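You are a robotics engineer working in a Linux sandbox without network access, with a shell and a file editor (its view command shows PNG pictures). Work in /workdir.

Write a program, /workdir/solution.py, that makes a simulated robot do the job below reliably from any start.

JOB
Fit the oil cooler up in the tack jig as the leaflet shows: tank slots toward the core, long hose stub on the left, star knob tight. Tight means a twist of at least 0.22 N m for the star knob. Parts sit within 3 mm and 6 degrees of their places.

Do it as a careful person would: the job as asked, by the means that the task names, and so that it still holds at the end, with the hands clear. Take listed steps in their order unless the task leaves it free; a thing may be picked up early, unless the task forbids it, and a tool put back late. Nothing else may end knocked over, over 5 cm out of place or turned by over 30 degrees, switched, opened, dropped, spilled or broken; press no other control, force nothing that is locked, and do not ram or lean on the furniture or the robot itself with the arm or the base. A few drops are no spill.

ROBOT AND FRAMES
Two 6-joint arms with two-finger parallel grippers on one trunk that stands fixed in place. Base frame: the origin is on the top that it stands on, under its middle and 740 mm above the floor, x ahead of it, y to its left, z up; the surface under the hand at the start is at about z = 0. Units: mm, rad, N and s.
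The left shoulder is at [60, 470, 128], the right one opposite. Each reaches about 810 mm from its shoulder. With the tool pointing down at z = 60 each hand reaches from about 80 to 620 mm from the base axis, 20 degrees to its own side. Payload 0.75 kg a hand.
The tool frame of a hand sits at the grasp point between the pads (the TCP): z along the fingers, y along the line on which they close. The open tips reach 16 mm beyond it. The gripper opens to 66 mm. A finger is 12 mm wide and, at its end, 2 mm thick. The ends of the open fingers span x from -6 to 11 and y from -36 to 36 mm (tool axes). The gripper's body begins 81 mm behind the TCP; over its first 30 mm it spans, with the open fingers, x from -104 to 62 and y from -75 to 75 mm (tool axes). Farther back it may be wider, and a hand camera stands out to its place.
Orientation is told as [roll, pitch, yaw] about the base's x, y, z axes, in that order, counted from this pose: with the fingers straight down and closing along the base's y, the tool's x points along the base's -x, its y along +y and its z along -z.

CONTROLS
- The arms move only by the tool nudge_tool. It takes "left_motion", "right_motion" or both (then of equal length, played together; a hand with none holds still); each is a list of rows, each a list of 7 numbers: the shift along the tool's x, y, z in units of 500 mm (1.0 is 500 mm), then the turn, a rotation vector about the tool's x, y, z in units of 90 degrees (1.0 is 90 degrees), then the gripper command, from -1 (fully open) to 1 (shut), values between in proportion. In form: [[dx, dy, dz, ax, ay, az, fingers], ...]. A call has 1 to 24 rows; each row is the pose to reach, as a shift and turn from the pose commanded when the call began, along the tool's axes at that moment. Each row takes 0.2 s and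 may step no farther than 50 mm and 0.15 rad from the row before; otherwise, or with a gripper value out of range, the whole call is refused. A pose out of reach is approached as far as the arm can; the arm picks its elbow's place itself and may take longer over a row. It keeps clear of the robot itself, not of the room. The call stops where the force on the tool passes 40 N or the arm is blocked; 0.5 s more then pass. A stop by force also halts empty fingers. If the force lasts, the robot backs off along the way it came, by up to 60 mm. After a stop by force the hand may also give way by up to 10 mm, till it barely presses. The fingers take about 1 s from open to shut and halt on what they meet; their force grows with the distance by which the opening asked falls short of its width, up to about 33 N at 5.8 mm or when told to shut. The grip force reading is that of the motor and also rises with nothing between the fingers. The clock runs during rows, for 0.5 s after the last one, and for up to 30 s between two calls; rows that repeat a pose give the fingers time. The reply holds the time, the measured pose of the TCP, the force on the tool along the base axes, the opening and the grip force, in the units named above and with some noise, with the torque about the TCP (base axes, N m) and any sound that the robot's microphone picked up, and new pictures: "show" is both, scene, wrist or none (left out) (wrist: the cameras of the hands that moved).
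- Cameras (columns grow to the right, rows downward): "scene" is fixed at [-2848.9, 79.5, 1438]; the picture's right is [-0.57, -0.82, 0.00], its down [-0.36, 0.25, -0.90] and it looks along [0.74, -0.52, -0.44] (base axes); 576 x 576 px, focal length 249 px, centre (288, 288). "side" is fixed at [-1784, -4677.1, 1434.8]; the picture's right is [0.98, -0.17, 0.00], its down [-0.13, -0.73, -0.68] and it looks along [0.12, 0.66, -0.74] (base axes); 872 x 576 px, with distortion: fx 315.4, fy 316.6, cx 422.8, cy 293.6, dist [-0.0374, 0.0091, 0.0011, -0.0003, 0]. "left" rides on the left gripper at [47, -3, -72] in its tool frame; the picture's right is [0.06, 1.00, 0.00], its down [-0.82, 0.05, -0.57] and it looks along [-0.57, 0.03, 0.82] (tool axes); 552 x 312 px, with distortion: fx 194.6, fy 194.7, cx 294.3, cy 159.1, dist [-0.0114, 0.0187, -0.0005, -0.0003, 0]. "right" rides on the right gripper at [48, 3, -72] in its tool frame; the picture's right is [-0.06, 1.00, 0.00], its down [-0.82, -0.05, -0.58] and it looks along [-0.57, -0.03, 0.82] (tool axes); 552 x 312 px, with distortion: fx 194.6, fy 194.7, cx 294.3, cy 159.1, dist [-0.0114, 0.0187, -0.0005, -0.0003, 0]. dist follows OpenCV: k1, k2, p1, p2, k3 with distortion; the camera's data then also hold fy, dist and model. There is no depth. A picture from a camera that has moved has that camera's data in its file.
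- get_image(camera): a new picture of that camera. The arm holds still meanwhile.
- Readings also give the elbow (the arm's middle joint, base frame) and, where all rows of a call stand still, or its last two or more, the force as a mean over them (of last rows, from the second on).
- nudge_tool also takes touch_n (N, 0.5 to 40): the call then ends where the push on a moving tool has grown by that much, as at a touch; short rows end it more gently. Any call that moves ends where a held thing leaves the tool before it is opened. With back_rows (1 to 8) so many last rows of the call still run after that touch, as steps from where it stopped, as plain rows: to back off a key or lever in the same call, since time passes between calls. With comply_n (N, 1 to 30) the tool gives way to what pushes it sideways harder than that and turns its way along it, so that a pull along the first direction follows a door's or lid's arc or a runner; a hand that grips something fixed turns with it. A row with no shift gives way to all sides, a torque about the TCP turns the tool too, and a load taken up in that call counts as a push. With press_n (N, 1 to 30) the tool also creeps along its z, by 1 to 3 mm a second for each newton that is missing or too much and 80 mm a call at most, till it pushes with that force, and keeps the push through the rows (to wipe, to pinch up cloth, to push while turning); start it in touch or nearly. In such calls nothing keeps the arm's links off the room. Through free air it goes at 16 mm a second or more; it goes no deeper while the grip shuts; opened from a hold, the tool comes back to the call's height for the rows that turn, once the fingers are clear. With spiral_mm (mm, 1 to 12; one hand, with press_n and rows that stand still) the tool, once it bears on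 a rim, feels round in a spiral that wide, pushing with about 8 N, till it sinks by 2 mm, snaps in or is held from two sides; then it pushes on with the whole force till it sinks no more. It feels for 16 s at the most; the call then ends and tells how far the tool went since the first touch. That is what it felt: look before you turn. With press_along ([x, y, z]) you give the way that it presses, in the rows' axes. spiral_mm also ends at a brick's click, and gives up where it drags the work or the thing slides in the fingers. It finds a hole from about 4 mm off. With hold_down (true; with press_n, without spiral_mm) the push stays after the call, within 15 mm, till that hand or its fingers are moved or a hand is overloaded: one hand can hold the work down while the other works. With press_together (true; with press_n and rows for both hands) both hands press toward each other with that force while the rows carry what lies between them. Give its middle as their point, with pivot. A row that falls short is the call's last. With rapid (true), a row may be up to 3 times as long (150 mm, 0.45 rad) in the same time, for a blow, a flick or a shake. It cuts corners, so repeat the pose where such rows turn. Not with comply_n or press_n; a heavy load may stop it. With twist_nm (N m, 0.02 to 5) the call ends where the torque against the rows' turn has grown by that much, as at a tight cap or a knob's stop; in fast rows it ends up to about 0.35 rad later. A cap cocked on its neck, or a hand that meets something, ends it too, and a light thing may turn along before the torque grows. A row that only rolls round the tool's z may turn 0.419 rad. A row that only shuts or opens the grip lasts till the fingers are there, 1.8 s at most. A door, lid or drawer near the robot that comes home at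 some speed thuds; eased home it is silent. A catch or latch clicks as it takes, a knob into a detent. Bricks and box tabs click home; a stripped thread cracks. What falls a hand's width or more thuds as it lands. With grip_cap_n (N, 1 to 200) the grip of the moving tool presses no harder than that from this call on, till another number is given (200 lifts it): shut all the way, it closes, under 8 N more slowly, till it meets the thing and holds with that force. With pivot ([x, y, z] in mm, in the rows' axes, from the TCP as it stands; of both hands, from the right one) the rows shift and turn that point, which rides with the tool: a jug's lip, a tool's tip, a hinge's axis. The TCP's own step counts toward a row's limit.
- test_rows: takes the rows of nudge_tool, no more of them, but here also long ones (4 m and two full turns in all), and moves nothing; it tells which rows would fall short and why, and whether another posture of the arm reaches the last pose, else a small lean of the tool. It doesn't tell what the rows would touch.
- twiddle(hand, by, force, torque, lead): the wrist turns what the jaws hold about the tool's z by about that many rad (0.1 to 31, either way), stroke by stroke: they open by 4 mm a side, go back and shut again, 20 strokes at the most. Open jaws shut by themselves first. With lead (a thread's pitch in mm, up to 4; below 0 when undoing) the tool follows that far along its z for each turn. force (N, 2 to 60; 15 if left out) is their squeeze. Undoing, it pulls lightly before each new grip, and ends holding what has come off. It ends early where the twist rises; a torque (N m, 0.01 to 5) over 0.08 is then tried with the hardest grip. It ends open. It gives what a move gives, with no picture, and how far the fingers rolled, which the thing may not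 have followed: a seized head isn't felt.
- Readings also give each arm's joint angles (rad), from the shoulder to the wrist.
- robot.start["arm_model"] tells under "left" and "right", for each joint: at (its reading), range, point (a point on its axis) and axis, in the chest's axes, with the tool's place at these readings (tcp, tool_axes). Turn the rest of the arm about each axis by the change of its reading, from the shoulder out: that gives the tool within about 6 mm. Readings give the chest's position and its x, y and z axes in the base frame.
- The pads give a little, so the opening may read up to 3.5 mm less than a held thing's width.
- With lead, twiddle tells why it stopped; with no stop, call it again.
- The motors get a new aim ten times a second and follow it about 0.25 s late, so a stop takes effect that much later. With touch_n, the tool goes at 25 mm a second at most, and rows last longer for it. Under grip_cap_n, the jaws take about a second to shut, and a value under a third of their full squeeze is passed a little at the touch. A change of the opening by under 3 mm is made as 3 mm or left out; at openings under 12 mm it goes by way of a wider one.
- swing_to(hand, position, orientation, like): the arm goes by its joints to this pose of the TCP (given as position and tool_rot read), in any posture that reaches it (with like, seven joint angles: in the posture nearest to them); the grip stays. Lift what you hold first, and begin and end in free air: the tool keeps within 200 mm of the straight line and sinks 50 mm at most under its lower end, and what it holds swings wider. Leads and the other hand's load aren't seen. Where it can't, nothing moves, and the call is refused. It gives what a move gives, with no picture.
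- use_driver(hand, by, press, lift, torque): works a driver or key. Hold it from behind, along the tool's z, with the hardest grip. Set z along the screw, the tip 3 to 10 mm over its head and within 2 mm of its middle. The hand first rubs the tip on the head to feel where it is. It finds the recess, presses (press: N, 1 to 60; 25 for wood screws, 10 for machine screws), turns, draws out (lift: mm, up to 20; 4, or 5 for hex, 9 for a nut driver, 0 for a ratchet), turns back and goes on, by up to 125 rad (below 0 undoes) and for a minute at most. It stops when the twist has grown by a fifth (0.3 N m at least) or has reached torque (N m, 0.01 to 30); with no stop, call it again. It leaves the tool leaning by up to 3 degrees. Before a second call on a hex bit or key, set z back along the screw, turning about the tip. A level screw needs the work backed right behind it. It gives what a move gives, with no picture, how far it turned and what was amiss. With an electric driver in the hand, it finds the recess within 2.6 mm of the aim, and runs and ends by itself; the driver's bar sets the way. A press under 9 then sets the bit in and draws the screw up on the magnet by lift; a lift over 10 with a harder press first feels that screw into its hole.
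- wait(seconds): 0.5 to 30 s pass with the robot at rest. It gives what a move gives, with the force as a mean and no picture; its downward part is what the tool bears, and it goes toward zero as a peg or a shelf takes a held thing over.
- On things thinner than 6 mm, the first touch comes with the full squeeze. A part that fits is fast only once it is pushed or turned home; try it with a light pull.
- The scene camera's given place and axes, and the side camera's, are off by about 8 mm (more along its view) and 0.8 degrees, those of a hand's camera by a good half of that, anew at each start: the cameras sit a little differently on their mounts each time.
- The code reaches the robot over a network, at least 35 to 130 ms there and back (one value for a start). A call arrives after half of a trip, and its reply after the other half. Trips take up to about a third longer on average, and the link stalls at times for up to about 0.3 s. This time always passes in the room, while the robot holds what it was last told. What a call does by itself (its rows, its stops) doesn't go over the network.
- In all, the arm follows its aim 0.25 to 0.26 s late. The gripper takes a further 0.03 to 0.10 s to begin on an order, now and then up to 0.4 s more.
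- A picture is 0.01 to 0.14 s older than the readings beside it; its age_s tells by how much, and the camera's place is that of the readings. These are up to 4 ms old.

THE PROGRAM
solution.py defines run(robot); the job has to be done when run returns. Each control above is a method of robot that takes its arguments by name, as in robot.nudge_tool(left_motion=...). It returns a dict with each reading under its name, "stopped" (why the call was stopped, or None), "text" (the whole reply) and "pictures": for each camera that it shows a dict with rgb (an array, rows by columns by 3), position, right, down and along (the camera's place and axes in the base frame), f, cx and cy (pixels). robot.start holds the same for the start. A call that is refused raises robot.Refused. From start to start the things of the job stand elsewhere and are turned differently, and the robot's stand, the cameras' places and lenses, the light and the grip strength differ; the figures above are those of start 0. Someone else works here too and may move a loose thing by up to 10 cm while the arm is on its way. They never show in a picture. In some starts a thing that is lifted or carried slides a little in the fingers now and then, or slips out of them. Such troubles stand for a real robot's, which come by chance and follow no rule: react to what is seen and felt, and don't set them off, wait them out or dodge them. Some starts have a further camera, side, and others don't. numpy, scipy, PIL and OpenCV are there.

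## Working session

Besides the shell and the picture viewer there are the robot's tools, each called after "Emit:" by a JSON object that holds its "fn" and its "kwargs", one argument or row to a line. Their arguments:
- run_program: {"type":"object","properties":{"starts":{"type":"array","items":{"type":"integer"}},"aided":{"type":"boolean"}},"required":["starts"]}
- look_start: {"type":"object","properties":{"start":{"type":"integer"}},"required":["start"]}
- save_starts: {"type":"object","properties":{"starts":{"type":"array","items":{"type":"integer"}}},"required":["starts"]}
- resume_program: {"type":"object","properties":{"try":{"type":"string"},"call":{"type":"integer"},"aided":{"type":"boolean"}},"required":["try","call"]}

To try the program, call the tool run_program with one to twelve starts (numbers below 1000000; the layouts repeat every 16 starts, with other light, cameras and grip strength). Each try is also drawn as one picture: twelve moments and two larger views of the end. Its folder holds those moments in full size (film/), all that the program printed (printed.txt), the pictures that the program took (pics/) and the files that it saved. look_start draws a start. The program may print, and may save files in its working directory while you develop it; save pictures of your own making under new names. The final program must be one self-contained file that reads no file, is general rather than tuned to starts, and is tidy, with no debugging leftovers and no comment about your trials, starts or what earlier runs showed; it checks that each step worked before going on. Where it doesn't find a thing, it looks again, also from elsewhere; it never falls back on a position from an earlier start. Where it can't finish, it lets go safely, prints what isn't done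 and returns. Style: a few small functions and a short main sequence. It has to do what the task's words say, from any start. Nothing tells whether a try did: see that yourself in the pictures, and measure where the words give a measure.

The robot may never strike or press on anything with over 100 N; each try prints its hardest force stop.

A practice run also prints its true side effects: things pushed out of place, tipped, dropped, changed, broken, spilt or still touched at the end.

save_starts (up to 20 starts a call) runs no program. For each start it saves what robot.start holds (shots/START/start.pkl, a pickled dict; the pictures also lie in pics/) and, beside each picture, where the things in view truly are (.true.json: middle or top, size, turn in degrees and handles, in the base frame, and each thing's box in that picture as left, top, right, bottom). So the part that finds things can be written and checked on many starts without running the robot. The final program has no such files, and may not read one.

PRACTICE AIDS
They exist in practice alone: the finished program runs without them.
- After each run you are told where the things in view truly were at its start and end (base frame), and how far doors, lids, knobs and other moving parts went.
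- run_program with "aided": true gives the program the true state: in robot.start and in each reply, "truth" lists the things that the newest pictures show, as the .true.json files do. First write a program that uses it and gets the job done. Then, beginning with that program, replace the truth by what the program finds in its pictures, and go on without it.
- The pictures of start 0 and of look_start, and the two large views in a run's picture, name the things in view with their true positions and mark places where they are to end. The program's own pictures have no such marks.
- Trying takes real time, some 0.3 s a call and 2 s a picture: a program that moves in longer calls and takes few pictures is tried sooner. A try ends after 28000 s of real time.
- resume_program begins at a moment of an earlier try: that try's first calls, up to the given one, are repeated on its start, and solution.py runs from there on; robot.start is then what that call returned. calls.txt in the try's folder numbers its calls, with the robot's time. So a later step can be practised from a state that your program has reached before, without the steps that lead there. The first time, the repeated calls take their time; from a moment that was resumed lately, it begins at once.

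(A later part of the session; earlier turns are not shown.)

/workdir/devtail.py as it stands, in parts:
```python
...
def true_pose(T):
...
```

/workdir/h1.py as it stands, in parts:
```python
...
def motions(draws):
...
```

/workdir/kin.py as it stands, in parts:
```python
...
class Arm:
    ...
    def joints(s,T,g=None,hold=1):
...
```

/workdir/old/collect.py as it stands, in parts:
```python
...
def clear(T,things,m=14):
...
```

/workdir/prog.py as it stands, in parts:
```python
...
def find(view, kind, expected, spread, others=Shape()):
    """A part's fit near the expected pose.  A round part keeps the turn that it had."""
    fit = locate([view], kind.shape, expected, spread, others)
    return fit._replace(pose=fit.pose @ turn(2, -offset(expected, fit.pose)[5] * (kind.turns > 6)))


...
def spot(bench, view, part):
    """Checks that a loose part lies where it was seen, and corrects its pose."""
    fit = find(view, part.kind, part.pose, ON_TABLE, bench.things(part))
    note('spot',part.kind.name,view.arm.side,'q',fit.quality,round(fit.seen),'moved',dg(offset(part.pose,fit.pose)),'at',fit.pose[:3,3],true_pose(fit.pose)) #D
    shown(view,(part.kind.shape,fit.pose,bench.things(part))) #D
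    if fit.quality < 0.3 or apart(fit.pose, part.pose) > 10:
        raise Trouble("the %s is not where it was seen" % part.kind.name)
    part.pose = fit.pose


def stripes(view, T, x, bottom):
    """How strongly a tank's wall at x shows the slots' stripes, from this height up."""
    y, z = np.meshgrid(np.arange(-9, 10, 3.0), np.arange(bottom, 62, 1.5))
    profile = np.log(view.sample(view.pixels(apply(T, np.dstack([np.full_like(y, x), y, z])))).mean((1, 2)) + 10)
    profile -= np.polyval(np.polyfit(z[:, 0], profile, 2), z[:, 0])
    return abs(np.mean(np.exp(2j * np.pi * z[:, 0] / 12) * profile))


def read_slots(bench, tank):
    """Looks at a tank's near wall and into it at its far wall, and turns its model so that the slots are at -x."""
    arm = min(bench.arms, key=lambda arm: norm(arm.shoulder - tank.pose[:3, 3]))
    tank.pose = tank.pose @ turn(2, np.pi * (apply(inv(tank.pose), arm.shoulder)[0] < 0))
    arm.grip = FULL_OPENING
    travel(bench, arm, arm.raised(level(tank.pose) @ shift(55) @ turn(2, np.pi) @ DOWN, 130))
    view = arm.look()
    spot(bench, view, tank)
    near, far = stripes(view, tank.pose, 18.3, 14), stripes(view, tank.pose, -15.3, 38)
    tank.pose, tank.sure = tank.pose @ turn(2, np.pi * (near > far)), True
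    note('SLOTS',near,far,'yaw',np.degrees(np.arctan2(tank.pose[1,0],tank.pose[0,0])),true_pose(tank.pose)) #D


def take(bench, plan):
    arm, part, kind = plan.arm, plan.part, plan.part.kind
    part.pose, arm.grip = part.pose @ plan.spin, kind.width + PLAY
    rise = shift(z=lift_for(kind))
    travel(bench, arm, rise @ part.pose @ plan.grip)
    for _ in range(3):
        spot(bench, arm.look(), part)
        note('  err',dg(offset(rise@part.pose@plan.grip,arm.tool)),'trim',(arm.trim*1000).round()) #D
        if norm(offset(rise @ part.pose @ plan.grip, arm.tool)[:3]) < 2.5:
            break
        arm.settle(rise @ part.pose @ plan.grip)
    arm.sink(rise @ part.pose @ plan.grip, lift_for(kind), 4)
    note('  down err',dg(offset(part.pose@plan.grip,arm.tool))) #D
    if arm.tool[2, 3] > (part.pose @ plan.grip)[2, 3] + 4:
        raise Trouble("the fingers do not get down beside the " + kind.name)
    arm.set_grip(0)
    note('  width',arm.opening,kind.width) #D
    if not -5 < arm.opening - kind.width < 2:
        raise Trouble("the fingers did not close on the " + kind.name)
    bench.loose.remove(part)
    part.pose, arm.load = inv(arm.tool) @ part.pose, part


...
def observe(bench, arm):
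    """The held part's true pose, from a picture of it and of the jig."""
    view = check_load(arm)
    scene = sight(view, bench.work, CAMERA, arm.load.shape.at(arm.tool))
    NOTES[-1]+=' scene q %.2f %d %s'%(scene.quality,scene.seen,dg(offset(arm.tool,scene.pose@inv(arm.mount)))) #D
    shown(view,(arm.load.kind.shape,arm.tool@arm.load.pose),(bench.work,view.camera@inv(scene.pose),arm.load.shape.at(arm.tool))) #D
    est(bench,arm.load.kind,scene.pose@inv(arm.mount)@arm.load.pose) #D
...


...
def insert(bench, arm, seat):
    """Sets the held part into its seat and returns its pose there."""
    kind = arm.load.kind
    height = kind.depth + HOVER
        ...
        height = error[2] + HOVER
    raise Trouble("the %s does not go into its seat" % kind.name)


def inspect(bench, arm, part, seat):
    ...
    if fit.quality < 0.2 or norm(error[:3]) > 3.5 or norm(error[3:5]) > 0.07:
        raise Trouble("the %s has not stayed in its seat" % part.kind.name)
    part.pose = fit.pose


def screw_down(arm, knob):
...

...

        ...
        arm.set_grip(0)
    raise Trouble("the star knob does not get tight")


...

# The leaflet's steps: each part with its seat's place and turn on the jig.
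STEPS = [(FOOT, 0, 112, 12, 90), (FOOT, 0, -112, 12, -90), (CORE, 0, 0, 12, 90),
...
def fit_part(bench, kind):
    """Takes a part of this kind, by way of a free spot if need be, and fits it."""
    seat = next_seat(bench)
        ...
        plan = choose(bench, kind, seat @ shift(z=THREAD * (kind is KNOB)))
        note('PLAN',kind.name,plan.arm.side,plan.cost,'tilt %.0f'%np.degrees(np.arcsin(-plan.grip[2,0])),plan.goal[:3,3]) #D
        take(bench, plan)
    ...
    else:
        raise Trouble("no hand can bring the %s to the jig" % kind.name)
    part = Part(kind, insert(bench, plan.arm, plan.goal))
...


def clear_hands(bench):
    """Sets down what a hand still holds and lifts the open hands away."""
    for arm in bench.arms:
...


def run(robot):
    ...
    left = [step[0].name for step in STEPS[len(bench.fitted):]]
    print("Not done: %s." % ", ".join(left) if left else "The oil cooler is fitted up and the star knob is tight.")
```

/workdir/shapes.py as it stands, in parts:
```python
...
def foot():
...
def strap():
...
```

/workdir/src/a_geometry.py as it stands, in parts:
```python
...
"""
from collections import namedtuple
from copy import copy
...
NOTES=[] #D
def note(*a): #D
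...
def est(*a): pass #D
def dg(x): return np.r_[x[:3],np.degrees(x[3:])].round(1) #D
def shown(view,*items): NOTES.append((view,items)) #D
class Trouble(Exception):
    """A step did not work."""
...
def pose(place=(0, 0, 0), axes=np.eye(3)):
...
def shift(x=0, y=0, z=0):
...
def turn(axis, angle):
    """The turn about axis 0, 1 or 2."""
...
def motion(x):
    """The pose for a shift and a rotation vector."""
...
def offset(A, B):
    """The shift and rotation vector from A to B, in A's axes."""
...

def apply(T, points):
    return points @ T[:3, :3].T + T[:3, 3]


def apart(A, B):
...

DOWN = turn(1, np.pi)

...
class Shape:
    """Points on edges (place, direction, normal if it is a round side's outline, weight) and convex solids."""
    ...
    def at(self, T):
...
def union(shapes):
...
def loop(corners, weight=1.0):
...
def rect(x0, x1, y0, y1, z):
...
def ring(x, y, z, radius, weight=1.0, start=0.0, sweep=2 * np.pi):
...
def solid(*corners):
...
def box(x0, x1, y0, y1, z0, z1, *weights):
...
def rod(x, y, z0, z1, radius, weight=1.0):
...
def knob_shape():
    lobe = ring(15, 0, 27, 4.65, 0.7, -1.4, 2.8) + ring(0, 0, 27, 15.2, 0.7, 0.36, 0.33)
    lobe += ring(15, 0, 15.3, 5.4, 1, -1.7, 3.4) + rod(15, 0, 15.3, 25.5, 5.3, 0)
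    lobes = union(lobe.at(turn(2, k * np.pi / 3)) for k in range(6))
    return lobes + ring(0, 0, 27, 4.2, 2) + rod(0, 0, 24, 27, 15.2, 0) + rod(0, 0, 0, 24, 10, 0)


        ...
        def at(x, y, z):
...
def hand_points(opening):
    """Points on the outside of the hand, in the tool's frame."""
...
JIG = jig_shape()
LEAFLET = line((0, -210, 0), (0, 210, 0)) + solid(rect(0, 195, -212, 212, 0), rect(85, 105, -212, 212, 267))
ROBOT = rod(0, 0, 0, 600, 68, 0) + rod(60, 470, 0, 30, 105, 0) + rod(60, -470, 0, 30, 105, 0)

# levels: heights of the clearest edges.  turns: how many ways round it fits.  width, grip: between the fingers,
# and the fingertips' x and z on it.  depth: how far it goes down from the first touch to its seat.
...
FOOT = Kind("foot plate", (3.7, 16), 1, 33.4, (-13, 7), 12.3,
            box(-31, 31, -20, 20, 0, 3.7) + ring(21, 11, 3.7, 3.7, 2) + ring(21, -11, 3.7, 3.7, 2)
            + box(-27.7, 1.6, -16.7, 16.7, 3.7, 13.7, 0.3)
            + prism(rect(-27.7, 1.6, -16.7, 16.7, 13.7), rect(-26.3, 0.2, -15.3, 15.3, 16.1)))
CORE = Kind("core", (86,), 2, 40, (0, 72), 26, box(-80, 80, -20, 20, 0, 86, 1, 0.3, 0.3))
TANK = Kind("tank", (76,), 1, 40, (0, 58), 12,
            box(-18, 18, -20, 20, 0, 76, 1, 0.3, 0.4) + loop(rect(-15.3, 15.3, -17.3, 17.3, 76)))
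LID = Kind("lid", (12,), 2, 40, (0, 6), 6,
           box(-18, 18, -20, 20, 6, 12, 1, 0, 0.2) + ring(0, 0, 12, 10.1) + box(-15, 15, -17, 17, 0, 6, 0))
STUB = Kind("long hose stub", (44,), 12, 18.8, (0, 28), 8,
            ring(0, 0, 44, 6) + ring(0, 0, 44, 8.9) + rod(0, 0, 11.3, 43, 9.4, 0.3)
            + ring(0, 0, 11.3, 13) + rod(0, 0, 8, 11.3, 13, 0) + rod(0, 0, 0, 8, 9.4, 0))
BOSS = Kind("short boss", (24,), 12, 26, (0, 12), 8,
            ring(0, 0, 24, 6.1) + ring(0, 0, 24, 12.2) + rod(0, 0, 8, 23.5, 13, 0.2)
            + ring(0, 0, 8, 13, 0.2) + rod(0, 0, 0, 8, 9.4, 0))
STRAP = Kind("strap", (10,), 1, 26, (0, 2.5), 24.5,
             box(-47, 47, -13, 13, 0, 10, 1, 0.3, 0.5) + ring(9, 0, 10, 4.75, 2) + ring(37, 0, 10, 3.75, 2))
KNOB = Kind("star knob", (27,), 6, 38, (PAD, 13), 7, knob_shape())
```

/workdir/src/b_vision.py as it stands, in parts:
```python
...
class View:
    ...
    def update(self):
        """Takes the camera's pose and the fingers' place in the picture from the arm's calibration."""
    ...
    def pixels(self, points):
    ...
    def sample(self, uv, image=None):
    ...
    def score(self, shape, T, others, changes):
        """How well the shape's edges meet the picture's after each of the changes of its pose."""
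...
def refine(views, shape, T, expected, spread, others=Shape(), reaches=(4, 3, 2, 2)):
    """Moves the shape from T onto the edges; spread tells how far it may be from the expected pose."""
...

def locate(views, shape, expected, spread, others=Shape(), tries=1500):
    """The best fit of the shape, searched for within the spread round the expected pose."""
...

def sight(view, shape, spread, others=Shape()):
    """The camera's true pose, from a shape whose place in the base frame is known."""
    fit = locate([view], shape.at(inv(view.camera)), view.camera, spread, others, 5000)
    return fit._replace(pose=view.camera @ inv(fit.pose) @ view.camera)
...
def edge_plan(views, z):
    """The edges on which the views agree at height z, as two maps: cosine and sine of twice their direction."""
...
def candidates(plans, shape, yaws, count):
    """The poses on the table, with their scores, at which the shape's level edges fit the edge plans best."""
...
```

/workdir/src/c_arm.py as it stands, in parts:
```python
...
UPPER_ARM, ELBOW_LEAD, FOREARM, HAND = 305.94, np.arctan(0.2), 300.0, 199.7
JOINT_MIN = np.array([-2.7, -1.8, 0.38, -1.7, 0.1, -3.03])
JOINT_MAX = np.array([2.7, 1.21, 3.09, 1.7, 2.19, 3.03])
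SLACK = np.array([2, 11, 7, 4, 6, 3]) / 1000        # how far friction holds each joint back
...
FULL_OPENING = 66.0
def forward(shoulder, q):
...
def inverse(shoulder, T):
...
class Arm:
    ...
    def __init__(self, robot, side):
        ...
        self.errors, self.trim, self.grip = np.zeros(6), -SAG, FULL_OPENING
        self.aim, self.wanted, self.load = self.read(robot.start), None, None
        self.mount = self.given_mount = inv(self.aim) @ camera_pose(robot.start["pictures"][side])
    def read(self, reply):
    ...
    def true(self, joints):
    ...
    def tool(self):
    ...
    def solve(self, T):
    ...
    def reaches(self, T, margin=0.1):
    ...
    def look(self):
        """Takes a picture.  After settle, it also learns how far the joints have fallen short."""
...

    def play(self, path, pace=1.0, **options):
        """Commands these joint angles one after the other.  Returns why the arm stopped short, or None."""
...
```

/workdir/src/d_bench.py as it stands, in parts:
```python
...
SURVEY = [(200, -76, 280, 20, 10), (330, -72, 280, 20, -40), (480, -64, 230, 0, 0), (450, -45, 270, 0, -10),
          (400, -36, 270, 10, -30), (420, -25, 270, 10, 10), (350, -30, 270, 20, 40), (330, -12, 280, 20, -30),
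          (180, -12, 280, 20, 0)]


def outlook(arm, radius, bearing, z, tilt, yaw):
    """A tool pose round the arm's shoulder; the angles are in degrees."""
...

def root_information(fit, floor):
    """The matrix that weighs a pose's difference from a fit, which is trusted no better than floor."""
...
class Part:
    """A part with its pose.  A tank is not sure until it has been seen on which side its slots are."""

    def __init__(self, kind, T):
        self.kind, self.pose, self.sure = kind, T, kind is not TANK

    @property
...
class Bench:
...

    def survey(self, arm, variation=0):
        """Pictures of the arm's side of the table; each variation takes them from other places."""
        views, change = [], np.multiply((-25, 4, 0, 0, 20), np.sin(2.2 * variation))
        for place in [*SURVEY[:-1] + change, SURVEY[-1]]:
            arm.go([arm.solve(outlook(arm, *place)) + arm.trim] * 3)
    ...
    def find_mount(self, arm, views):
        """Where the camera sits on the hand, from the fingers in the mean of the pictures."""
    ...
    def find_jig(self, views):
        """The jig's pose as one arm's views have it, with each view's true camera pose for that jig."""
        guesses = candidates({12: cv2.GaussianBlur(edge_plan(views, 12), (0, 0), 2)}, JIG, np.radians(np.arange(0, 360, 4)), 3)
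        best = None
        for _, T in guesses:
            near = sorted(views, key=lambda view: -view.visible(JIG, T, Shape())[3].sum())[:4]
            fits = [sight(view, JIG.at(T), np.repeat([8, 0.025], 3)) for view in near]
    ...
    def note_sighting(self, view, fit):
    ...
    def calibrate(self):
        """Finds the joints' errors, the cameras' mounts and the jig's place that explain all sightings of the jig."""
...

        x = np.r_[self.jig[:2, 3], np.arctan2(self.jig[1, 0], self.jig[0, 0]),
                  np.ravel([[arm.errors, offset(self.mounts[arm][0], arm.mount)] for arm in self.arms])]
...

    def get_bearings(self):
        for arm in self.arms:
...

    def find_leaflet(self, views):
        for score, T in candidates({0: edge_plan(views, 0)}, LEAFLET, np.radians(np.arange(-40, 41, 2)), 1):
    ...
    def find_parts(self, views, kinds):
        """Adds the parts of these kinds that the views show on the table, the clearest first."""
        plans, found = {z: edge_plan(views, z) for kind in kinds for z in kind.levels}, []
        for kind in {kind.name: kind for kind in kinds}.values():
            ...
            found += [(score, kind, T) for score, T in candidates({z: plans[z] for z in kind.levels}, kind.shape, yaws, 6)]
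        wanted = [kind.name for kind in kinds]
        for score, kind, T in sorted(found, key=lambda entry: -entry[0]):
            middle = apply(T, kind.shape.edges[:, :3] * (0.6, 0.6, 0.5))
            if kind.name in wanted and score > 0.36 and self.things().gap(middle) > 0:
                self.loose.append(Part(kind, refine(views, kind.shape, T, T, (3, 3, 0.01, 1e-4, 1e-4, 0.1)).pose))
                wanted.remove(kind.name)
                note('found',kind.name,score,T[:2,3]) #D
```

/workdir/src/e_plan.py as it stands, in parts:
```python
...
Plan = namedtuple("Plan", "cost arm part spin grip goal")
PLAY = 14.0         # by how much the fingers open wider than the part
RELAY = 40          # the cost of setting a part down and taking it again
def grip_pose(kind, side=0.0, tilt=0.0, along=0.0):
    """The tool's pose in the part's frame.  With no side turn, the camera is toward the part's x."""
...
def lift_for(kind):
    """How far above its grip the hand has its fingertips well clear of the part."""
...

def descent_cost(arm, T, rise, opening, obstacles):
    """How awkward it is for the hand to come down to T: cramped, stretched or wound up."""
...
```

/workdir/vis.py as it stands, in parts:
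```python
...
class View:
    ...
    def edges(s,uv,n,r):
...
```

```bash
cd /workdir && cp -r src tmp/src_015 && python3 - <<'EOF'
def sub(f,pairs):
    s=open(f).read()
    for a,b in pairs:
        assert s.count(a)==1,(f,a,s.count(a))
        s=s.replace(a,b)
    open(f,'w').write(s)
sub('src/a_geometry.py',[
('''    lobe = ring(15, 0, 27, 4.65, 0.7, -1.4, 2.8) + ring(0, 0, 27, 15.2, 0.7, 0.36, 0.33)
    lobe += ring(15, 0, 15.3, 5.4, 1, -1.7, 3.4) + rod''','''    lobe = ring(14.9, 0, 27, 4.95, 0.7, -1.4, 2.8) + ring(0, 0, 27, 15.2, 0.7, 0.36, 0.33)
    lobe += ring(14.9, 0, 14.8, 6, 1, -1.7, 3.4) + rod'''),
('ring(0, 0, 27, 4.2, 2)','ring(0, 0, 27, 4.35, 2)'),
('box(-80, 80, -20, 20, 0, 86,','box(-79.7, 79.7, -19.9, 19.9, 0, 86,'),
('box(-18, 18, -20, 20, 0, 76, 1, 0.3, 0.4) + loop(rect(-15.3, 15.3, -17.3, 17.3, 76))','box(-18, 18, -19.9, 19.9, 0, 76, 1, 0.3, 0.4) + loop(rect(-15.2, 15.2, -17.2, 17.2, 76))'),
('box(-18, 18, -20, 20, 6, 12, 1, 0, 0.2) + ring(0, 0, 12, 10.1)','box(-18.1, 18.1, -19.8, 19.8, 6, 12, 1, 0, 0.2) + ring(0, 0, 12, 9.75)'),
('''ring(0, 0, 44, 6) + ring(0, 0, 44, 8.9) + rod(0, 0, 11.3, 43, 9.4, 0.3)
            + ring(0, 0, 11.3, 13) + rod(0, 0, 8, 11.3, 13, 0)''','''ring(0, 0, 44, 6.15) + ring(0, 0, 44, 9.05) + rod(0, 0, 11, 43, 9.6, 0.3)
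            + ring(0, 0, 10.2, 13.15) + rod(0, 0, 8, 10.2, 13, 0)'''),
('ring(0, 0, 24, 12.2)','ring(0, 0, 24, 12.1)'),
('''+ rod(60, -470, 0, 30, 105, 0)
''','''+ rod(60, -470, 0, 30, 105, 0)
CLUTTER = solid(rect(-200, 900, -900, 900, 0), rect(-200, 900, -900, 900, 65))      # room for things not seen
'''),
('''def apply(T, points):''','''def motions(xs):
    Ts = np.tile(np.eye(4), (len(xs), 1, 1))
    Ts[:, :3, :3], Ts[:, :3, 3] = Rotation.from_rotvec(xs[:, 3:]).as_matrix(), xs[:, :3]
    return Ts


def apply(T, points):'''),
('''DOWN = turn(1, np.pi)''','''def heading(T):
    return np.arctan2(T[1, 0], T[0, 0])


def level(T):
    """The pose that stands flat on the table under T."""
    return shift(*T[:2, 3]) @ turn(2, heading(T))


DOWN = turn(1, np.pi)'''),
])
s=open('src/b_vision.py').read()
a=s.index('def locate(');b=s.index('def sight(')
s=s[:a]+'''def locate(view, shape, expected, spread, others=Shape()):
    """The best fit of the shape, searched for coarsely and then finely within the spread round the expected pose."""
    draws = np.random.default_rng(0).normal(size=(3000, 6)) * spread
    coarse = draws[np.argsort(-view.score(shape, expected, others, motions(draws)))[:20]]
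    fine = coarse[:, None] + 0.15 * draws[:100]
    scores = view.score(shape, expected, others, motions(fine.reshape(-1, 6))).reshape(20, 100)
    best = fine[range(20), scores.argmax(1)][np.argsort(-scores.max(1))[:3]]
    fits = [refine([view], shape, T, expected, spread, others) for T in (expected, *expected @ motions(best))]
    return max(fits, key=lambda fit: fit.quality * np.sqrt(fit.seen))


'''+s[b:].replace('locate([view], shape.at(inv(view.camera)), view.camera, spread, others, 5000)','locate(view, shape.at(inv(view.camera)), view.camera, spread, others)')
open('src/b_vision.py','w').write(s)

s=open('src/c_arm.py').read()
a=s.index('    def play(')
s=s[:a]+'''    def nudge(self, poses, **options):
        """Commands these poses, one row each.  Returns why the arm stopped short, or None."""
        fingers = 1 - 2 * self.grip / FULL_OPENING
        rows = np.array([[*offset(self.aim, T) / np.repeat([500, np.pi / 2], 3), fingers] for T in poses])
        reply = self.robot.nudge_tool(**{self.side + "_motion": rows.round(9).tolist()}, **options)
        reading = self.read(reply)
        self.aim, self.wanted = reading if reply["stopped"] or "press_n" in options else poses[-1], None
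        if "out of reach" in reply["text"]:
            self.aim = forward(self.shoulder, self.joints + self.trim)
            raise Trouble("the %s arm does not reach far enough" % self.side)
        if self.load and not self.holds(self.load.kind):
            lost, self.load = self.load, None
            raise Trouble("the %s has left the hand" % lost.kind.name)
        return reply["stopped"]

    def play(self, path, pace=1.0, **options):
        """Commands these joint angles one after the other.  Returns why the arm stopped short, or None."""
        poses, last = [], inverse(self.shoulder, self.aim)
        for q in np.clip(path, JOINT_MIN, JOINT_MAX):
            course = [forward(self.shoulder, between) for between in np.linspace(last, q, 9)]
            steps = np.array([offset(a, b) for a, b in zip(course, course[1:])]) / np.repeat([45, 0.14], 3)
            count = int(8 * norm(steps.reshape(-1, 3), axis=1).max() / pace) + 1
            poses += [forward(self.shoulder, between) for between in np.linspace(last, q, count + 1)[1:]]
            last = q
        for first in range(0, len(poses), 24):
            stopped = self.nudge(poses[first:first + 24], **options)
            if stopped:
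                return stopped
        return None

    def go(self, path):
        if self.play(path):
            raise Trouble("the %s arm met something on its way" % self.side)

    def set_grip(self, opening):
        self.grip = min(opening, FULL_OPENING)
        self.nudge([self.aim] * 5)

    def holds(self, kind):
        return -7 < self.opening - kind.width < 4

    def lead(self, T):
        """How far each joint's command has to be ahead while the tool sinks at T."""
        return SLACK * np.where(self.solve(T) - self.solve(shift(z=2) @ T) > -2e-4, 1, -1)

    def settle(self, T, way=()):
        """Comes down on T slowly, with every joint's slack taken up the same way."""
        q, lead = self.solve(T) + self.trim, self.lead(T)
        back = self.solve(shift(z=4) @ T) + self.trim - 0.003 * np.sign(lead)
        if not self.reaches(T, 0):
            raise Trouble("the %s arm does not reach far enough" % self.side)
        self.go([*way, *[back - 1.5 * lead] * 3, *np.linspace(back, q, 4) + lead, q + lead])
        self.wanted = self.solve(T)

    def sink(self, T, depth, step):
        """Goes straight down from T, step mm at a time, while the hand follows.  Returns how far it falls short."""
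        lead, done = self.trim + self.lead(T), 0
        for reach in np.linspace(0, depth, int(np.ceil(depth / step / 5)) + 1)[1:]:
            stopped = self.play([self.solve(shift(z=-z) @ T) + lead for z in (*np.linspace(done, reach, 6)[1:], reach)])
            if stopped or self.tool[2, 3] > T[2, 3] - reach + 7:
                break
            done = reach
        return self.tool[2, 3] - T[2, 3] + depth

    def feel_in(self):
        """Presses lightly and feels round in a spiral till the load sinks into its seat."""
        self.rise(-1, -1)
        self.nudge([self.aim] * 2, press_n=6, spiral_mm=4, press_along=(-self.tool[2, :3]).tolist())

    def rise(self, *heights):
        """Goes straight up through these heights above where the hand is; about height 0 it stops pressing."""
        start = self.tool
        self.go([self.solve(self.raised(start, start[2, 3] + z)) + self.trim for z in heights])

    def raised(self, T, z):
        """T at height z, drawn in toward the shoulder if it would be out of reach."""
        T = shift(z=z - T[2, 3]) @ T
        wrist = T[:3, 3] - HAND * T[:3, 2] - self.shoulder
        return shift(*wrist[:2] * min(0, np.sqrt(594 ** 2 - wrist[2] ** 2) / norm(wrist[:2]) - 1)) @ T

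    def climb(self, T, z, detour):
        """The joint angles from T up to height z and then, if that is near the trunk, away from it by the detour."""
        rise = max(z - T[2, 3], 0)
        poses = [self.raised(T, T[2, 3] + h) for h in np.linspace(0, rise, int(rise / 30) + 2)]
        poses.append(self.raised(shift(detour * (norm(T[:2, 3]) < 260)) @ T, T[2, 3] + rise))
        return np.unwrap([self.solve(P) for P in poses], axis=0).clip(JOINT_MIN, JOINT_MAX)

    def route(self, goal, obstacles):
        """The commands for the lowest way up, across and down to the goal that keeps the hand and its load clear."""
        start, points, obstacles = self.tool, hand_points(max(self.grip, round(self.opening))), obstacles + CLUTTER
        if self.load:
            points = np.vstack([points, self.load.shape.edges[:, :3], apply(self.load.pose, self.load.kind.shape.corners)])
        for margin, z, detour in product((12, 1), np.arange(95, 330, 15), (0, 120)):
            up, down = self.climb(start, z, detour), self.climb(goal, z, detour)[::-1]
            corners = [*up[-2:], *down[:2]]
            across = np.vstack([np.linspace(a, b, int(abs(a - b).max() / 0.05) + 2) for a, b in zip(corners, corners[1:])])
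            if all(obstacles.gap(apply(shift(z=-15) @ self.true(q), points)) > margin for q in across):
                self.last_route=(margin,z,detour) #D
                return np.vstack([up[1:], down[:-1]]) + self.trim
        raise Trouble("there is no free way for the %s arm" % self.side)
'''
s=s.replace('''self.aim, self.wanted, self.load = self.read(robot.start), None, None''','''self.aim, self.wanted, self.load, self.tried = self.read(robot.start), None, None, []''')
open('src/c_arm.py','w').write(s)

s=open('src/d_bench.py').read()
a=s.index('    def get_bearings(');b=s.index('    def find_leaflet(')
s=s[:a]+'''    def get_bearings(self, views):
        """Calibrates the arms and finds the jig and the leaflet."""
        self.sightings = []
        for arm in self.arms:
            own = [view for view in views if view.arm is arm]
            self.find_mount(arm, own)
            self.find_jig(own)
        self.calibrate()
        self.sightings = []
        for view in views:
            view.update()
            self.note_sighting(view, sight(view, JIG.at(self.jig), np.repeat([2, 0.005], 3)))
        if any(sum(sighting[0] is arm for sighting in self.sightings) < 3 for arm in self.arms):
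            self.jig = None
            raise Trouble("the jig is not found")
        self.calibrate()
        for view in views:
            view.update()
        self.find_leaflet(views)

    def follow_jig(self, views):
        """Finds the jig anew, in case it has been pushed along with what is fitted in it."""
        work, yaws = self.work().at(inv(self.jig)), heading(self.jig) + np.radians(np.arange(-32, 33, 4))
        guesses = self.jig, jig_guesses(views, yaws)[0]
        fits = [refine(views, work, T, T, FLAT, reaches=(6, 4, 3, 2, 2)) for T in guesses]
        jig = max(fits, key=lambda fit: fit.quality).pose
        note('follow',[f.quality for f in fits],dg(offset(self.jig,jig))) #D
        for part in self.fitted:
            part.pose = jig @ inv(self.jig) @ part.pose
        self.jig = jig

    def work(self, but=None):
        """The jig with all that is fitted in it."""
        jig = Shape() if self.jig is None else JIG.at(self.jig)
        return jig + union(part.shape for part in self.fitted if part is not but)

    def things(self, but=None):
        return self.work(but) + self.leaflet + ROBOT + union(part.shape for part in self.loose if part is not but)

'''+s[b:]
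open('src/d_bench.py','w').write(s)
sub('src/d_bench.py',[
('''        guesses = candidates({12: cv2.GaussianBlur(edge_plan(views, 12), (0, 0), 2)}, JIG, np.radians(np.arange(0, 360, 4)), 3)
        best = None
        for _, T in guesses:
''','''        best = None
        for T in jig_guesses(views, np.radians(np.arange(0, 360, 4))):
'''),
('''def root_information(''','''def jig_guesses(views, yaws):
    return [T for _, T in candidates({12: cv2.GaussianBlur(edge_plan(views, 12), (0, 0), 2)}, JIG, yaws, 3)]


def root_information('''),
('np.arctan2(self.jig[1, 0], self.jig[0, 0])','heading(self.jig)'),
('''          (180, -12, 280, 20, 0)]
''','''          (180, -12, 280, 20, 0)]
FLAT = 3, 3, 0.01, 1e-4, 1e-4, 0.1      # how far a thing that stands on the table may be from a first guess
'''),
('(3, 3, 0.01, 1e-4, 1e-4, 0.1)).pose','FLAT).pose'),
('''    """A part with its pose.  A tank is not sure until it has been seen on which side its slots are."""

    def __init__(self, kind, T):
        self.kind, self.pose, self.sure = kind, T, kind is not TANK
''','''    """A part with its pose.  While it is held, that is in the tool's frame, and grip is the tool's intended pose on it.

    A tank is not sure until it has been seen on which side its slots are.
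    """

    def __init__(self, kind, T):
        self.kind, self.pose, self.grip, self.sure = kind, T, None, kind is not TANK
'''),
('''    def survey(self, arm, variation=0):''','''    def survey(self, arm, variation):'''),
('''        views, change = [], np.multiply((-25, 4, 0, 0, 20), np.sin(2.2 * variation))
''','''        views, change, arm.grip = [], np.multiply((-25, 4, 0, 0, 20), np.sin(2.2 * variation)), FULL_OPENING
'''),
('''        """Adds the parts of these kinds that the views show on the table, the clearest first."""
''','''        """Finds parts of these kinds on the table, the clearest first.  A part that lies on the jig is kept as known."""
        self.loose = [part for part in self.loose if part.pose[2, 3] > ON_JIG]
'''),
('''        wanted = [kind.name for kind in kinds]
''','''        wanted = Counter(kind.name for kind in kinds) - Counter(part.kind.name for part in self.loose)
'''),
('if kind.name in wanted and score','if wanted[kind.name] and score'),
('wanted.remove(kind.name)','wanted[kind.name] -= 1'),
('''FLAT = 3''','''ON_JIG = 8                              # a part that stands higher than this is on the jig
FLAT = 3'''),
])
sub('src/a_geometry.py',[('from collections import namedtuple','from collections import Counter, namedtuple')])

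s=open('src/e_plan.py').read()
a=s.index('def descent_cost(')
s=s[:a]+'''def strain(arm, T):
    """How awkward this pose is for the arm: stretched, wound up or tilted.  It cannot reach across the trunk."""
    q = arm.solve(T)
    if not arm.reaches(T) or (arm.sign * q[0] < -1.43 and norm(T[:2, 3] - arm.shoulder[:2]) > 420):
        return np.inf
    return 30 * max(1.1 - q[2], 0) + abs(q[5]) + np.degrees(np.arccos(min(-T[2, 2], 1))) / 2


def cramp(arm, T, rise, opening, obstacles):
    """How cramped the hand is while it comes down to T."""
    poses, points = [shift(z=z) @ T for z in np.linspace(0, rise, 3)], hand_points(opening)
    if not all(map(arm.reaches, poses)) or apply(T, points)[:, 2].min() < -1:
        return np.inf
    gap = min(obstacles.gap(apply(P, points)) for P in poses)
    return 30 / gap if gap > 2 else np.inf


def pick_cost(arm, kind, T, obstacles):
    """The cost of taking a part with the hand at T.  A grip that has been tried before costs more."""
    again = sum(apart(T, P) < 15 and norm(T[:3, :3] - P[:3, :3]) < 0.2 for P in arm.tried)
    return strain(arm, T) + cramp(arm, T, lift_for(kind), kind.width + PLAY + 3, obstacles) + 10 * again ** 2


def cheapest_first(options):
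    return sorted((option for option in options if option[0] < np.inf), key=lambda option: option[0])


def seat_grips(bench, kind, seat):
    """The hands and grips with which a part of this kind can be set on the seat, each with its cost."""
    tilts, places = (0,) if kind is KNOB else (0, -12, 12), (24, -24) if kind is CORE else (0,)
    grips, obstacles = [grip_pose(kind, 0, *choice) for choice in product(tilts, places)], bench.things()
    return cheapest_first(
        (2 * strain(arm, seat @ grip) + 2 * cramp(arm, seat @ grip, kind.depth + 20, kind.width + 6, obstacles), arm, grip)
        for arm, grip in product(bench.arms, grips))


def direct_plans(part, seat, grips, obstacles):
    for (cost, arm, grip), k in product(grips, range(part.kind.turns)):
        spin = turn(2, 2 * np.pi * k / part.kind.turns)
        cost += pick_cost(arm, part.kind, part.pose @ spin @ grip, obstacles) + apart(part.pose, seat) / 30
        yield Plan(cost, arm, part, spin, grip, seat)


def free_spot(bench, kind, hands, near, obstacles):
    """The handiest pose beside the jig in which each of the arms, with its grip, can hold a part; or None."""
    spots = [bench.jig @ shift(x, y) @ turn(2, k * np.pi / 4)
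             for x, y, k in product((-130, -95, 140, 175, 210), np.arange(-240, 241, 40), range(8))]
    costs = [sum(strain(arm, T @ grip) for arm, grip in hands) + apart(T, near) / 30 for T in spots]
    for _, T in cheapest_first(zip(costs, spots)):
        if obstacles.gap(apply(T, kind.shape.edges[:, :3])) > 25 and all(
                cramp(arm, T @ grip, 70, kind.width + PLAY, obstacles) < 3 for arm, grip in hands):
            return T
    return None


def relay_plans(bench, part, seat, seat_grip):
    """The way to set the part down on a free spot from which it can be taken straight to the seat."""
    kind, obstacles = part.kind, bench.things(part)
    sides = max(kind.turns, 2 if kind is CORE or kind is STRAP else 4)
    grips = [grip_pose(kind, 2 * np.pi * k / sides, tilt) for k in range(sides) for tilt in (0, -15, 15, -28, 28, -40, 40)]
    picks = [(pick_cost(arm, kind, part.pose @ grip, obstacles), arm, grip) for arm, grip in product(bench.arms, grips)]
    for cost, arm, grip in cheapest_first(picks):
        T = free_spot(bench, kind, [(arm, grip), seat_grip[1:]], seat, obstacles)
        if T is not None:
            return [Plan(cost + seat_grip[0] + RELAY, arm, part, np.eye(4), grip, T)]
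    return []


def choose(bench, kind, seat):
    """The cheapest way to bring a part of this kind to the seat, or else to a spot on the way."""
    grips, parts = seat_grips(bench, kind, seat), [part for part in bench.loose if part.kind is kind]
    parts = [part for part in parts if part.pose[2, 3] > ON_JIG] or parts
    plans = cheapest_first(plan for part in parts for plan in direct_plans(part, seat, grips, bench.things(part)))
    if grips and all(plan.cost > grips[0][0] + RELAY for plan in plans):
        plans += [plan for part in parts for plan in relay_plans(bench, part, seat, grips[0])]
    if not plans:
        raise Trouble(("no hand can take the %s" if parts else "the %s is not found") % kind.name)
    return cheapest_first(plans)[0]
'''
open('src/e_plan.py','w').write(s)
EOF
cat > src/f_actions.py <<'EOF'


# ---------------------------------------------------------------- taking and setting down

# How far a pose may be from the one that is expected.
IN_HAND = 2.5, 0.25, 2.5, 0.004, 0.05, 0.004
SLID = 7, 0.25, 7, 0.004, 0.15, 0.004
IN_SEAT = 1.5, 1.5, 1.5, 0.02, 0.02, 0.02
CAMERA = 2, 2, 2, 0.006, 0.006, 0.006
HOVER = 5.0


def find(view, kind, expected, spread, others):
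    """A part's fit near the expected pose.  A round part keeps the turn that it had."""
    fit = locate(view, kind.shape, expected, spread, others)
    return fit._replace(pose=fit.pose @ turn(2, -offset(expected, fit.pose)[5] * (kind.turns > 6)))


def park(bench, arm):
    home = outlook(arm, *SURVEY[-1])
    if apart(arm.tool, home) > 40 or arm.tool[2, 3] < home[2, 3] - 40:
        arm.go([*arm.route(home, bench.things()), arm.solve(home) + arm.trim])


def travel(bench, arm, T):
    park(bench, bench.arms[arm is bench.arms[0]])
    arm.settle(T, arm.route(T, bench.things()))
    note('  route',arm.last_route) #D


def spot(bench, view, part):
    """Checks that a part lies where it was seen, and corrects its pose."""
    yaw = 5 / norm(part.kind.shape.corners[0, :2])
    fit = find(view, part.kind, part.pose, (4, 4, 2, 0.008, 0.008, yaw), bench.things(part))
    note('spot',part.kind.name,view.arm.side,'q',fit.quality,round(fit.seen),'moved',dg(offset(part.pose,fit.pose)),'at',fit.pose[:3,3],true_pose(fit.pose)) #D
    shown(view,(part.kind.shape,fit.pose,bench.things(part))) #D
    if fit.quality < 0.3 or apart(fit.pose, part.pose) > 10:
        raise Trouble("the %s is not where it was seen" % part.kind.name)
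    part.pose = fit.pose


def stripes(view, T, x, bottom):
    """How strongly a tank's wall at x shows the slots' stripes, from this height up."""
    y, z = np.meshgrid(np.arange(-9, 10, 3.0), np.arange(bottom, 62, 1.5))
    profile = np.log(view.sample(view.pixels(apply(T, np.dstack([np.full_like(y, x), y, z])))).mean((1, 2)) + 10)
    profile -= np.polyval(np.polyfit(z[:, 0], profile, 2), z[:, 0])
    return abs(np.mean(np.exp(2j * np.pi * z[:, 0] / 12) * profile))


def read_slots(bench, tank):
    """Looks at a tank's near wall and into it at its far wall, and turns its model so that the slots are at -x."""
    options, obstacles = [], bench.things()
    for arm, spin in product(bench.arms, (np.eye(4), turn(2, np.pi))):
        wanted = level(tank.pose) @ spin @ shift(55, 0, 130) @ turn(2, np.pi) @ DOWN
        T = arm.raised(wanted, 130)
        options.append((strain(arm, T) + cramp(arm, T, 10, FULL_OPENING, obstacles) + apart(T, wanted), arm, spin, T))
    if not cheapest_first(options):
        raise Trouble("no hand can look at the tank")
    _, arm, spin, T = cheapest_first(options)[0]
    tank.pose, arm.grip = tank.pose @ spin, FULL_OPENING
    travel(bench, arm, T)
    view = arm.look()
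    spot(bench, view, tank)
    near, far = stripes(view, tank.pose, 18.3, 14), stripes(view, tank.pose, -15.3, 38)
    tank.pose, tank.sure = tank.pose @ turn(2, np.pi * (near > far)), True
    note('SLOTS',near,far,'yaw',np.degrees(heading(tank.pose)),true_pose(tank.pose)) #D


def close_on(bench, arm, part, grip):
    """Looks at the part from above, comes down round it and closes the fingers on it."""
    kind, lift = part.kind, lift_for(part.kind)
    arm.grip, arm.tried = kind.width + PLAY, arm.tried + [part.pose @ grip]
    travel(bench, arm, shift(z=lift) @ part.pose @ grip)
    for _ in range(3):
        spot(bench, arm.look(), part)
        above = shift(z=lift) @ part.pose @ grip
        note('  err',dg(offset(above,arm.tool)),'trim',(arm.trim*1000).round()) #D
        if norm(offset(above, arm.tool)[:3]) < 2.5:
            break
        arm.settle(above)
    short = arm.sink(above, lift, 4)
    if 1.5 < short < 9:
        short = arm.sink(part.pose @ grip, short, 4)
    note('  down err',dg(offset(part.pose@grip,arm.tool))) #D
    if short > 4:
        raise Trouble("the fingers do not get down beside the " + kind.name)
    arm.set_grip(0)
    note('  width',arm.opening,kind.width) #D
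    if not arm.holds(kind):
        raise Trouble("the fingers did not close on the " + kind.name)


def take(bench, plan):
    arm, part = plan.arm, plan.part
    part.pose = part.pose @ plan.spin
    close_on(bench, arm, part, plan.grip)
    bench.loose.remove(part)
    part.pose, part.grip, arm.load = inv(arm.tool) @ part.pose, plan.grip, part


def check_load(arm):
    """Takes a picture and finds in it how the part sits in the hand, where it can slide along the fingers' faces."""
    view, load = arm.look(), arm.load
    shape = load.kind.shape.at(inv(load.grip))
    expected = arm.tool @ motion(offset(inv(load.pose), load.grip) * (1, 0, 1, 0, 1, 0))
    fit, slid = refine([view], shape, expected, expected, IN_HAND), locate(view, shape, expected, SLID)
    note('  held q',fit.quality,slid.quality,round(fit.seen),dg(offset(expected,(slid if slid.quality>fit.quality+.04 else fit).pose)),'w',arm.opening) #D
    load.pose = inv(arm.tool) @ (slid if slid.quality > fit.quality + 0.04 else fit).pose @ inv(load.grip)
    return view


def observe(bench, arm):
    """The held part's true pose, from a picture of it and of the jig."""
    view = check_load(arm)
    scene = sight(view, bench.work(), CAMERA, arm.load.shape.at(arm.tool))
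    NOTES[-1]+=' scene q %.2f %d %s'%(scene.quality,scene.seen,dg(offset(arm.tool,scene.pose@inv(arm.mount)))) #D
    shown(view,(arm.load.kind.shape,arm.tool@arm.load.pose),(bench.work(),view.camera@inv(scene.pose),arm.load.shape.at(arm.tool))) #D
    est(bench,arm.load.kind,scene.pose@inv(arm.mount)@arm.load.pose) #D
    if scene.quality < 0.28:
        raise Trouble("the jig is not where it was seen")
    return scene.pose @ inv(arm.mount) @ arm.load.pose


def let_go(arm, kind):
    arm.load = None
    arm.rise(-1, -1)
    arm.set_grip(kind.width + 9)
    arm.rise(10, 20, *[lift_for(kind) + 5] * 3)


def put_down(bench, arm, T):
    part, above = arm.load, shift(z=12) @ T
    travel(bench, arm, shift(z=12) @ above @ inv(part.pose))
    check_load(arm)
    arm.settle(above @ inv(part.pose))
    arm.sink(above @ inv(part.pose), 15, 3.2)
    part.pose = level(arm.tool @ part.pose)
    bench.loose.append(part)
    let_go(arm, part.kind)


def align(bench, arm, target):
    """Moves the held part to the target, looking after each move.  Returns the hand's pose for that."""
    for moves in range(6):
        seen = observe(bench, arm)
        error, T = offset(target, seen), arm.tool @ arm.load.pose @ inv(seen) @ target @ inv(arm.load.pose)
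        if moves: note('align',arm.load.kind.name,dg(error),'trim',(arm.trim*1000).round()) #D
        if moves == 5 or (norm(error[:2]) < 0.9 and abs(error[2]) < 2.5 and norm(error[3:]) < 0.025):
            return T
        arm.settle(T)


def misfit(kind, seat, T):
    """How far a part at T is out of its seat: beside it, or above it with the highest corner of its foot."""
    return max(apart(seat, T), apply(inv(seat) @ T, kind.shape.corners * (1, 1, 0))[:, 2].max())


def insert(bench, arm, seat):
    """Sets the held part into its seat and returns its pose there."""
    kind = arm.load.kind
    height = kind.depth + HOVER
    travel(bench, arm, seat @ shift(16 * (kind is TANK), 0, height + 15) @ inv(arm.load.pose))
    for _ in range(3):
        arm.sink(align(bench, arm, seat @ shift(z=height)), height + 3.5, 2.6)
        seen = observe(bench, arm)
        note('SEATED',kind.name,dg(offset(seat,seen)),misfit(kind,seat,seen),true_pose(seen)) #D
        if misfit(kind, seat, seen) > 2.2:
            arm.feel_in()
            seen = observe(bench, arm)
            note('FELT',kind.name,dg(offset(seat,seen)),misfit(kind,seat,seen),true_pose(seen)) #D
        if misfit(kind, seat, seen) < 3:
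            return seen
        arm.rise(*np.linspace(0, height + 10, 6))
    raise Trouble("the %s does not go into its seat" % kind.name)


def inspect(bench, arm, part):
    """Corrects the pose of a part that the hand has just left.  Returns whether it is still seen there."""
    view = arm.look()
    view.camera = sight(view, bench.work(part), CAMERA, part.shape).pose
    fit = find(view, part.kind, part.pose, IN_SEAT, bench.work(part))
    shown(view,(part.kind.shape,fit.pose,bench.work(part)),(bench.work(part),np.eye(4),part.kind.shape.at(fit.pose))) #D
    part.pose = fit.pose
    part.q = fit.quality #D
    return fit.quality > 0.2


# ---------------------------------------------------------------- the star knob

PITCH, THREAD = 1.25, 7.5       # the thread's pitch, and how far the knob has to go down on it
TIGHT = 0.45                    # as the wrist reads it, with its own friction


def stroke(arm, course):
    """Rolls the hand along the course, and on in small steps once the twist rises.  Returns whether it is tight."""
    if arm.play([course(2.6)], 1.6, twist_nm=0.15):
        for _ in range(20):
            arm.play([course(inverse(arm.shoulder, arm.aim)[5] + 0.04)] * 2)
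            note('   tighten',arm.joints[5],arm.twist) #D
            if arm.twist > TIGHT or arm.joints[5] > 2.9:
                break
    return arm.twist > TIGHT


def screw_down(arm, knob, grip):
    """Turns the knob, which the fingers hold on the stud, stroke by stroke till it is tight."""
    start, turned = knob.pose, -arm.joints[5]

    def course(roll):
        drop = min(PITCH * (turned + roll) / (2 * np.pi) + 1.5, THREAD)
        return np.r_[(arm.solve(shift(z=-drop) @ start @ grip) + arm.trim)[:5], roll]

    first_roll = arm.joints[5]
    for _ in range(12):
        tight, roll = stroke(arm, course), arm.joints[5]
        angle = turned + roll
        knob.pose = shift(z=-min(PITCH * angle / (2 * np.pi), THREAD)) @ start @ turn(2, -angle)
        note('turned',angle,'twist',arm.twist,'w',arm.opening,arm.tool[:3,3],true_pose(arm.tool)) #D
        if not arm.holds(KNOB):
            raise Trouble("the fingers have slipped off the star knob")
        if tight:
            return
        arm.play([course(roll)])
        arm.set_grip(KNOB.width + PLAY + 4)
        back = np.pi / 3 * ((roll + 2.7) // (np.pi / 3))
        turned += back
        arm.play([course(roll - back)], 2.5)
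        arm.set_grip(0)
    raise Trouble("the star knob does not get tight")
EOF
sed -i '/first_roll = /d' src/f_actions.py
cat > src/g_main.py <<'EOF'


# ---------------------------------------------------------------- the job

# The leaflet's steps: each part with its seat's place and turn on the jig.  The knob's is at the thread's start.
STEPS = [(FOOT, 0, 112, 12, 90), (FOOT, 0, -112, 12, -90), (CORE, 0, 0, 12, 90),
         (TANK, 0, 99, 16, 90), (TANK, 0, -99, 16, -90), (LID, 0, 99, 86, 90), (LID, 0, -99, 86, -90),
         (STUB, 0, 99, 90, 90), (BOSS, 0, -99, 90, -90), (STRAP, 33, 0, 98, 0), (KNOB, 42, 0, 108 + THREAD, 90)]
ATTEMPTS = 10


def seat_of(bench, step):
    """The seat for this step.  A lid, stub or boss goes where the part under it truly is."""
    kind, x, y, z, yaw = STEPS[step]
    seat = bench.jig @ shift(x, y, z) @ turn(2, np.radians(yaw))
    if kind is LID or kind is STUB or kind is BOSS:
        below = bench.fitted[step - 2]
        seat[:2, 3] = (below.pose @ shift(z=below.kind.levels[-1]))[:2, 3]
    return seat


def missing(bench):
    return [step[0] for step in STEPS[len(bench.fitted):]]


def clear_hands(bench):
    """Sets down what a hand still holds and lifts the open hands away."""
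    for arm in bench.arms:
        if arm.load:
            T = free_spot(bench, arm.load.kind, [(arm, inv(arm.load.pose))], arm.tool, bench.things())
            if T is None:
                raise Trouble("there is no room for the " + arm.load.kind.name)
            put_down(bench, arm, T)
        if arm.grip == 0:
            arm.rise(0, 0)
            arm.set_grip(arm.opening + 9)
        park(bench, arm)


def look_round(bench, variation):
    """Finds the jig and the loose parts."""
    views = [view for arm in bench.arms for view in bench.survey(arm, variation)]
    if bench.jig is None:
        bench.get_bearings(views)
    else:
        bench.follow_jig(views)
    bench.find_parts(views, missing(bench))


def fit_part(bench, kind):
    """Takes a part of this kind, by way of a free spot if need be, and fits it."""
    seat = seat_of(bench, len(bench.fitted))
    for tank in [part for part in bench.loose if part.kind is kind and not part.sure]:
        read_slots(bench, tank)
    for _ in range(3):
        plan = choose(bench, kind, seat)
        note('PLAN',kind.name,plan.arm.side,plan.cost,'tilt %.0f'%np.degrees(np.arcsin(-plan.grip[2,0])),plan.goal[:3,3]) #D
        take(bench, plan)
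        if plan.goal is seat:
            break
        put_down(bench, plan.arm, plan.goal)
    else:
        raise Trouble("no hand can bring the %s to the jig" % kind.name)
    part = plan.part
    part.pose = insert(bench, plan.arm, seat)
    let_go(plan.arm, kind)
    seen = inspect(bench, plan.arm, part)
    note('FINAL',kind.name,'q',part.q,dg(offset(seat,part.pose)),misfit(kind,seat,part.pose),true_pose(part.pose)) #D
    if not seen or misfit(kind, seat, part.pose) > 3.5:
        bench.loose += [part] * seen
        raise Trouble("the %s has not stayed in its seat" % kind.name)
    bench.fitted.append(part)


def tighten(bench):
    """Screws the star knob down and checks that it bears on the strap."""
    knob, grip = bench.fitted[-1], grip_pose(KNOB)
    arm = min(bench.arms, key=lambda arm: norm(arm.shoulder - knob.pose[:3, 3]))
    upright = shift(z=knob.pose[2, 3]) @ level(knob.pose)
    knob.pose = min((upright @ turn(2, k * np.pi / 3) for k in range(6)), key=lambda T: abs(arm.solve(T @ grip)[5] + 2.2))
    close_on(bench, arm, knob, grip)
    screw_down(arm, knob, grip)
    let_go(arm, KNOB)
    seen = inspect(bench, arm, knob)
    note('FINAL','tight q',knob.q,dg(offset(seat_of(bench,-1)@shift(z=-THREAD),knob.pose)),true_pose(knob.pose)) #D
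    if not seen or knob.pose[2, 3] > seat_of(bench, -1)[2, 3] - THREAD / 2:
        raise Trouble("the star knob is not down on the strap")


def run(robot):
    bench, tight = Bench(robot), False
    for attempt in range(ATTEMPTS + 1):
        try:
            clear_hands(bench)
            if tight or attempt == ATTEMPTS:
                break
            look_round(bench, attempt)
            for kind in missing(bench):
                fit_part(bench, kind)
            tighten(bench)
            tight = True
        except (Trouble, robot.Refused) as trouble:
            print("Trouble: %s." % trouble)
            note('TROUBLE',trouble) #D
    undone = ["fitting the " + kind.name for kind in missing(bench)] + ["tightening the star knob"]
    print("The oil cooler is fitted up and the star knob is tight." if tight else "Not done: %s." % ", ".join(undone))
EOF
python3 build.py && python3 -c "import prog"
```

```text
(no output)
```

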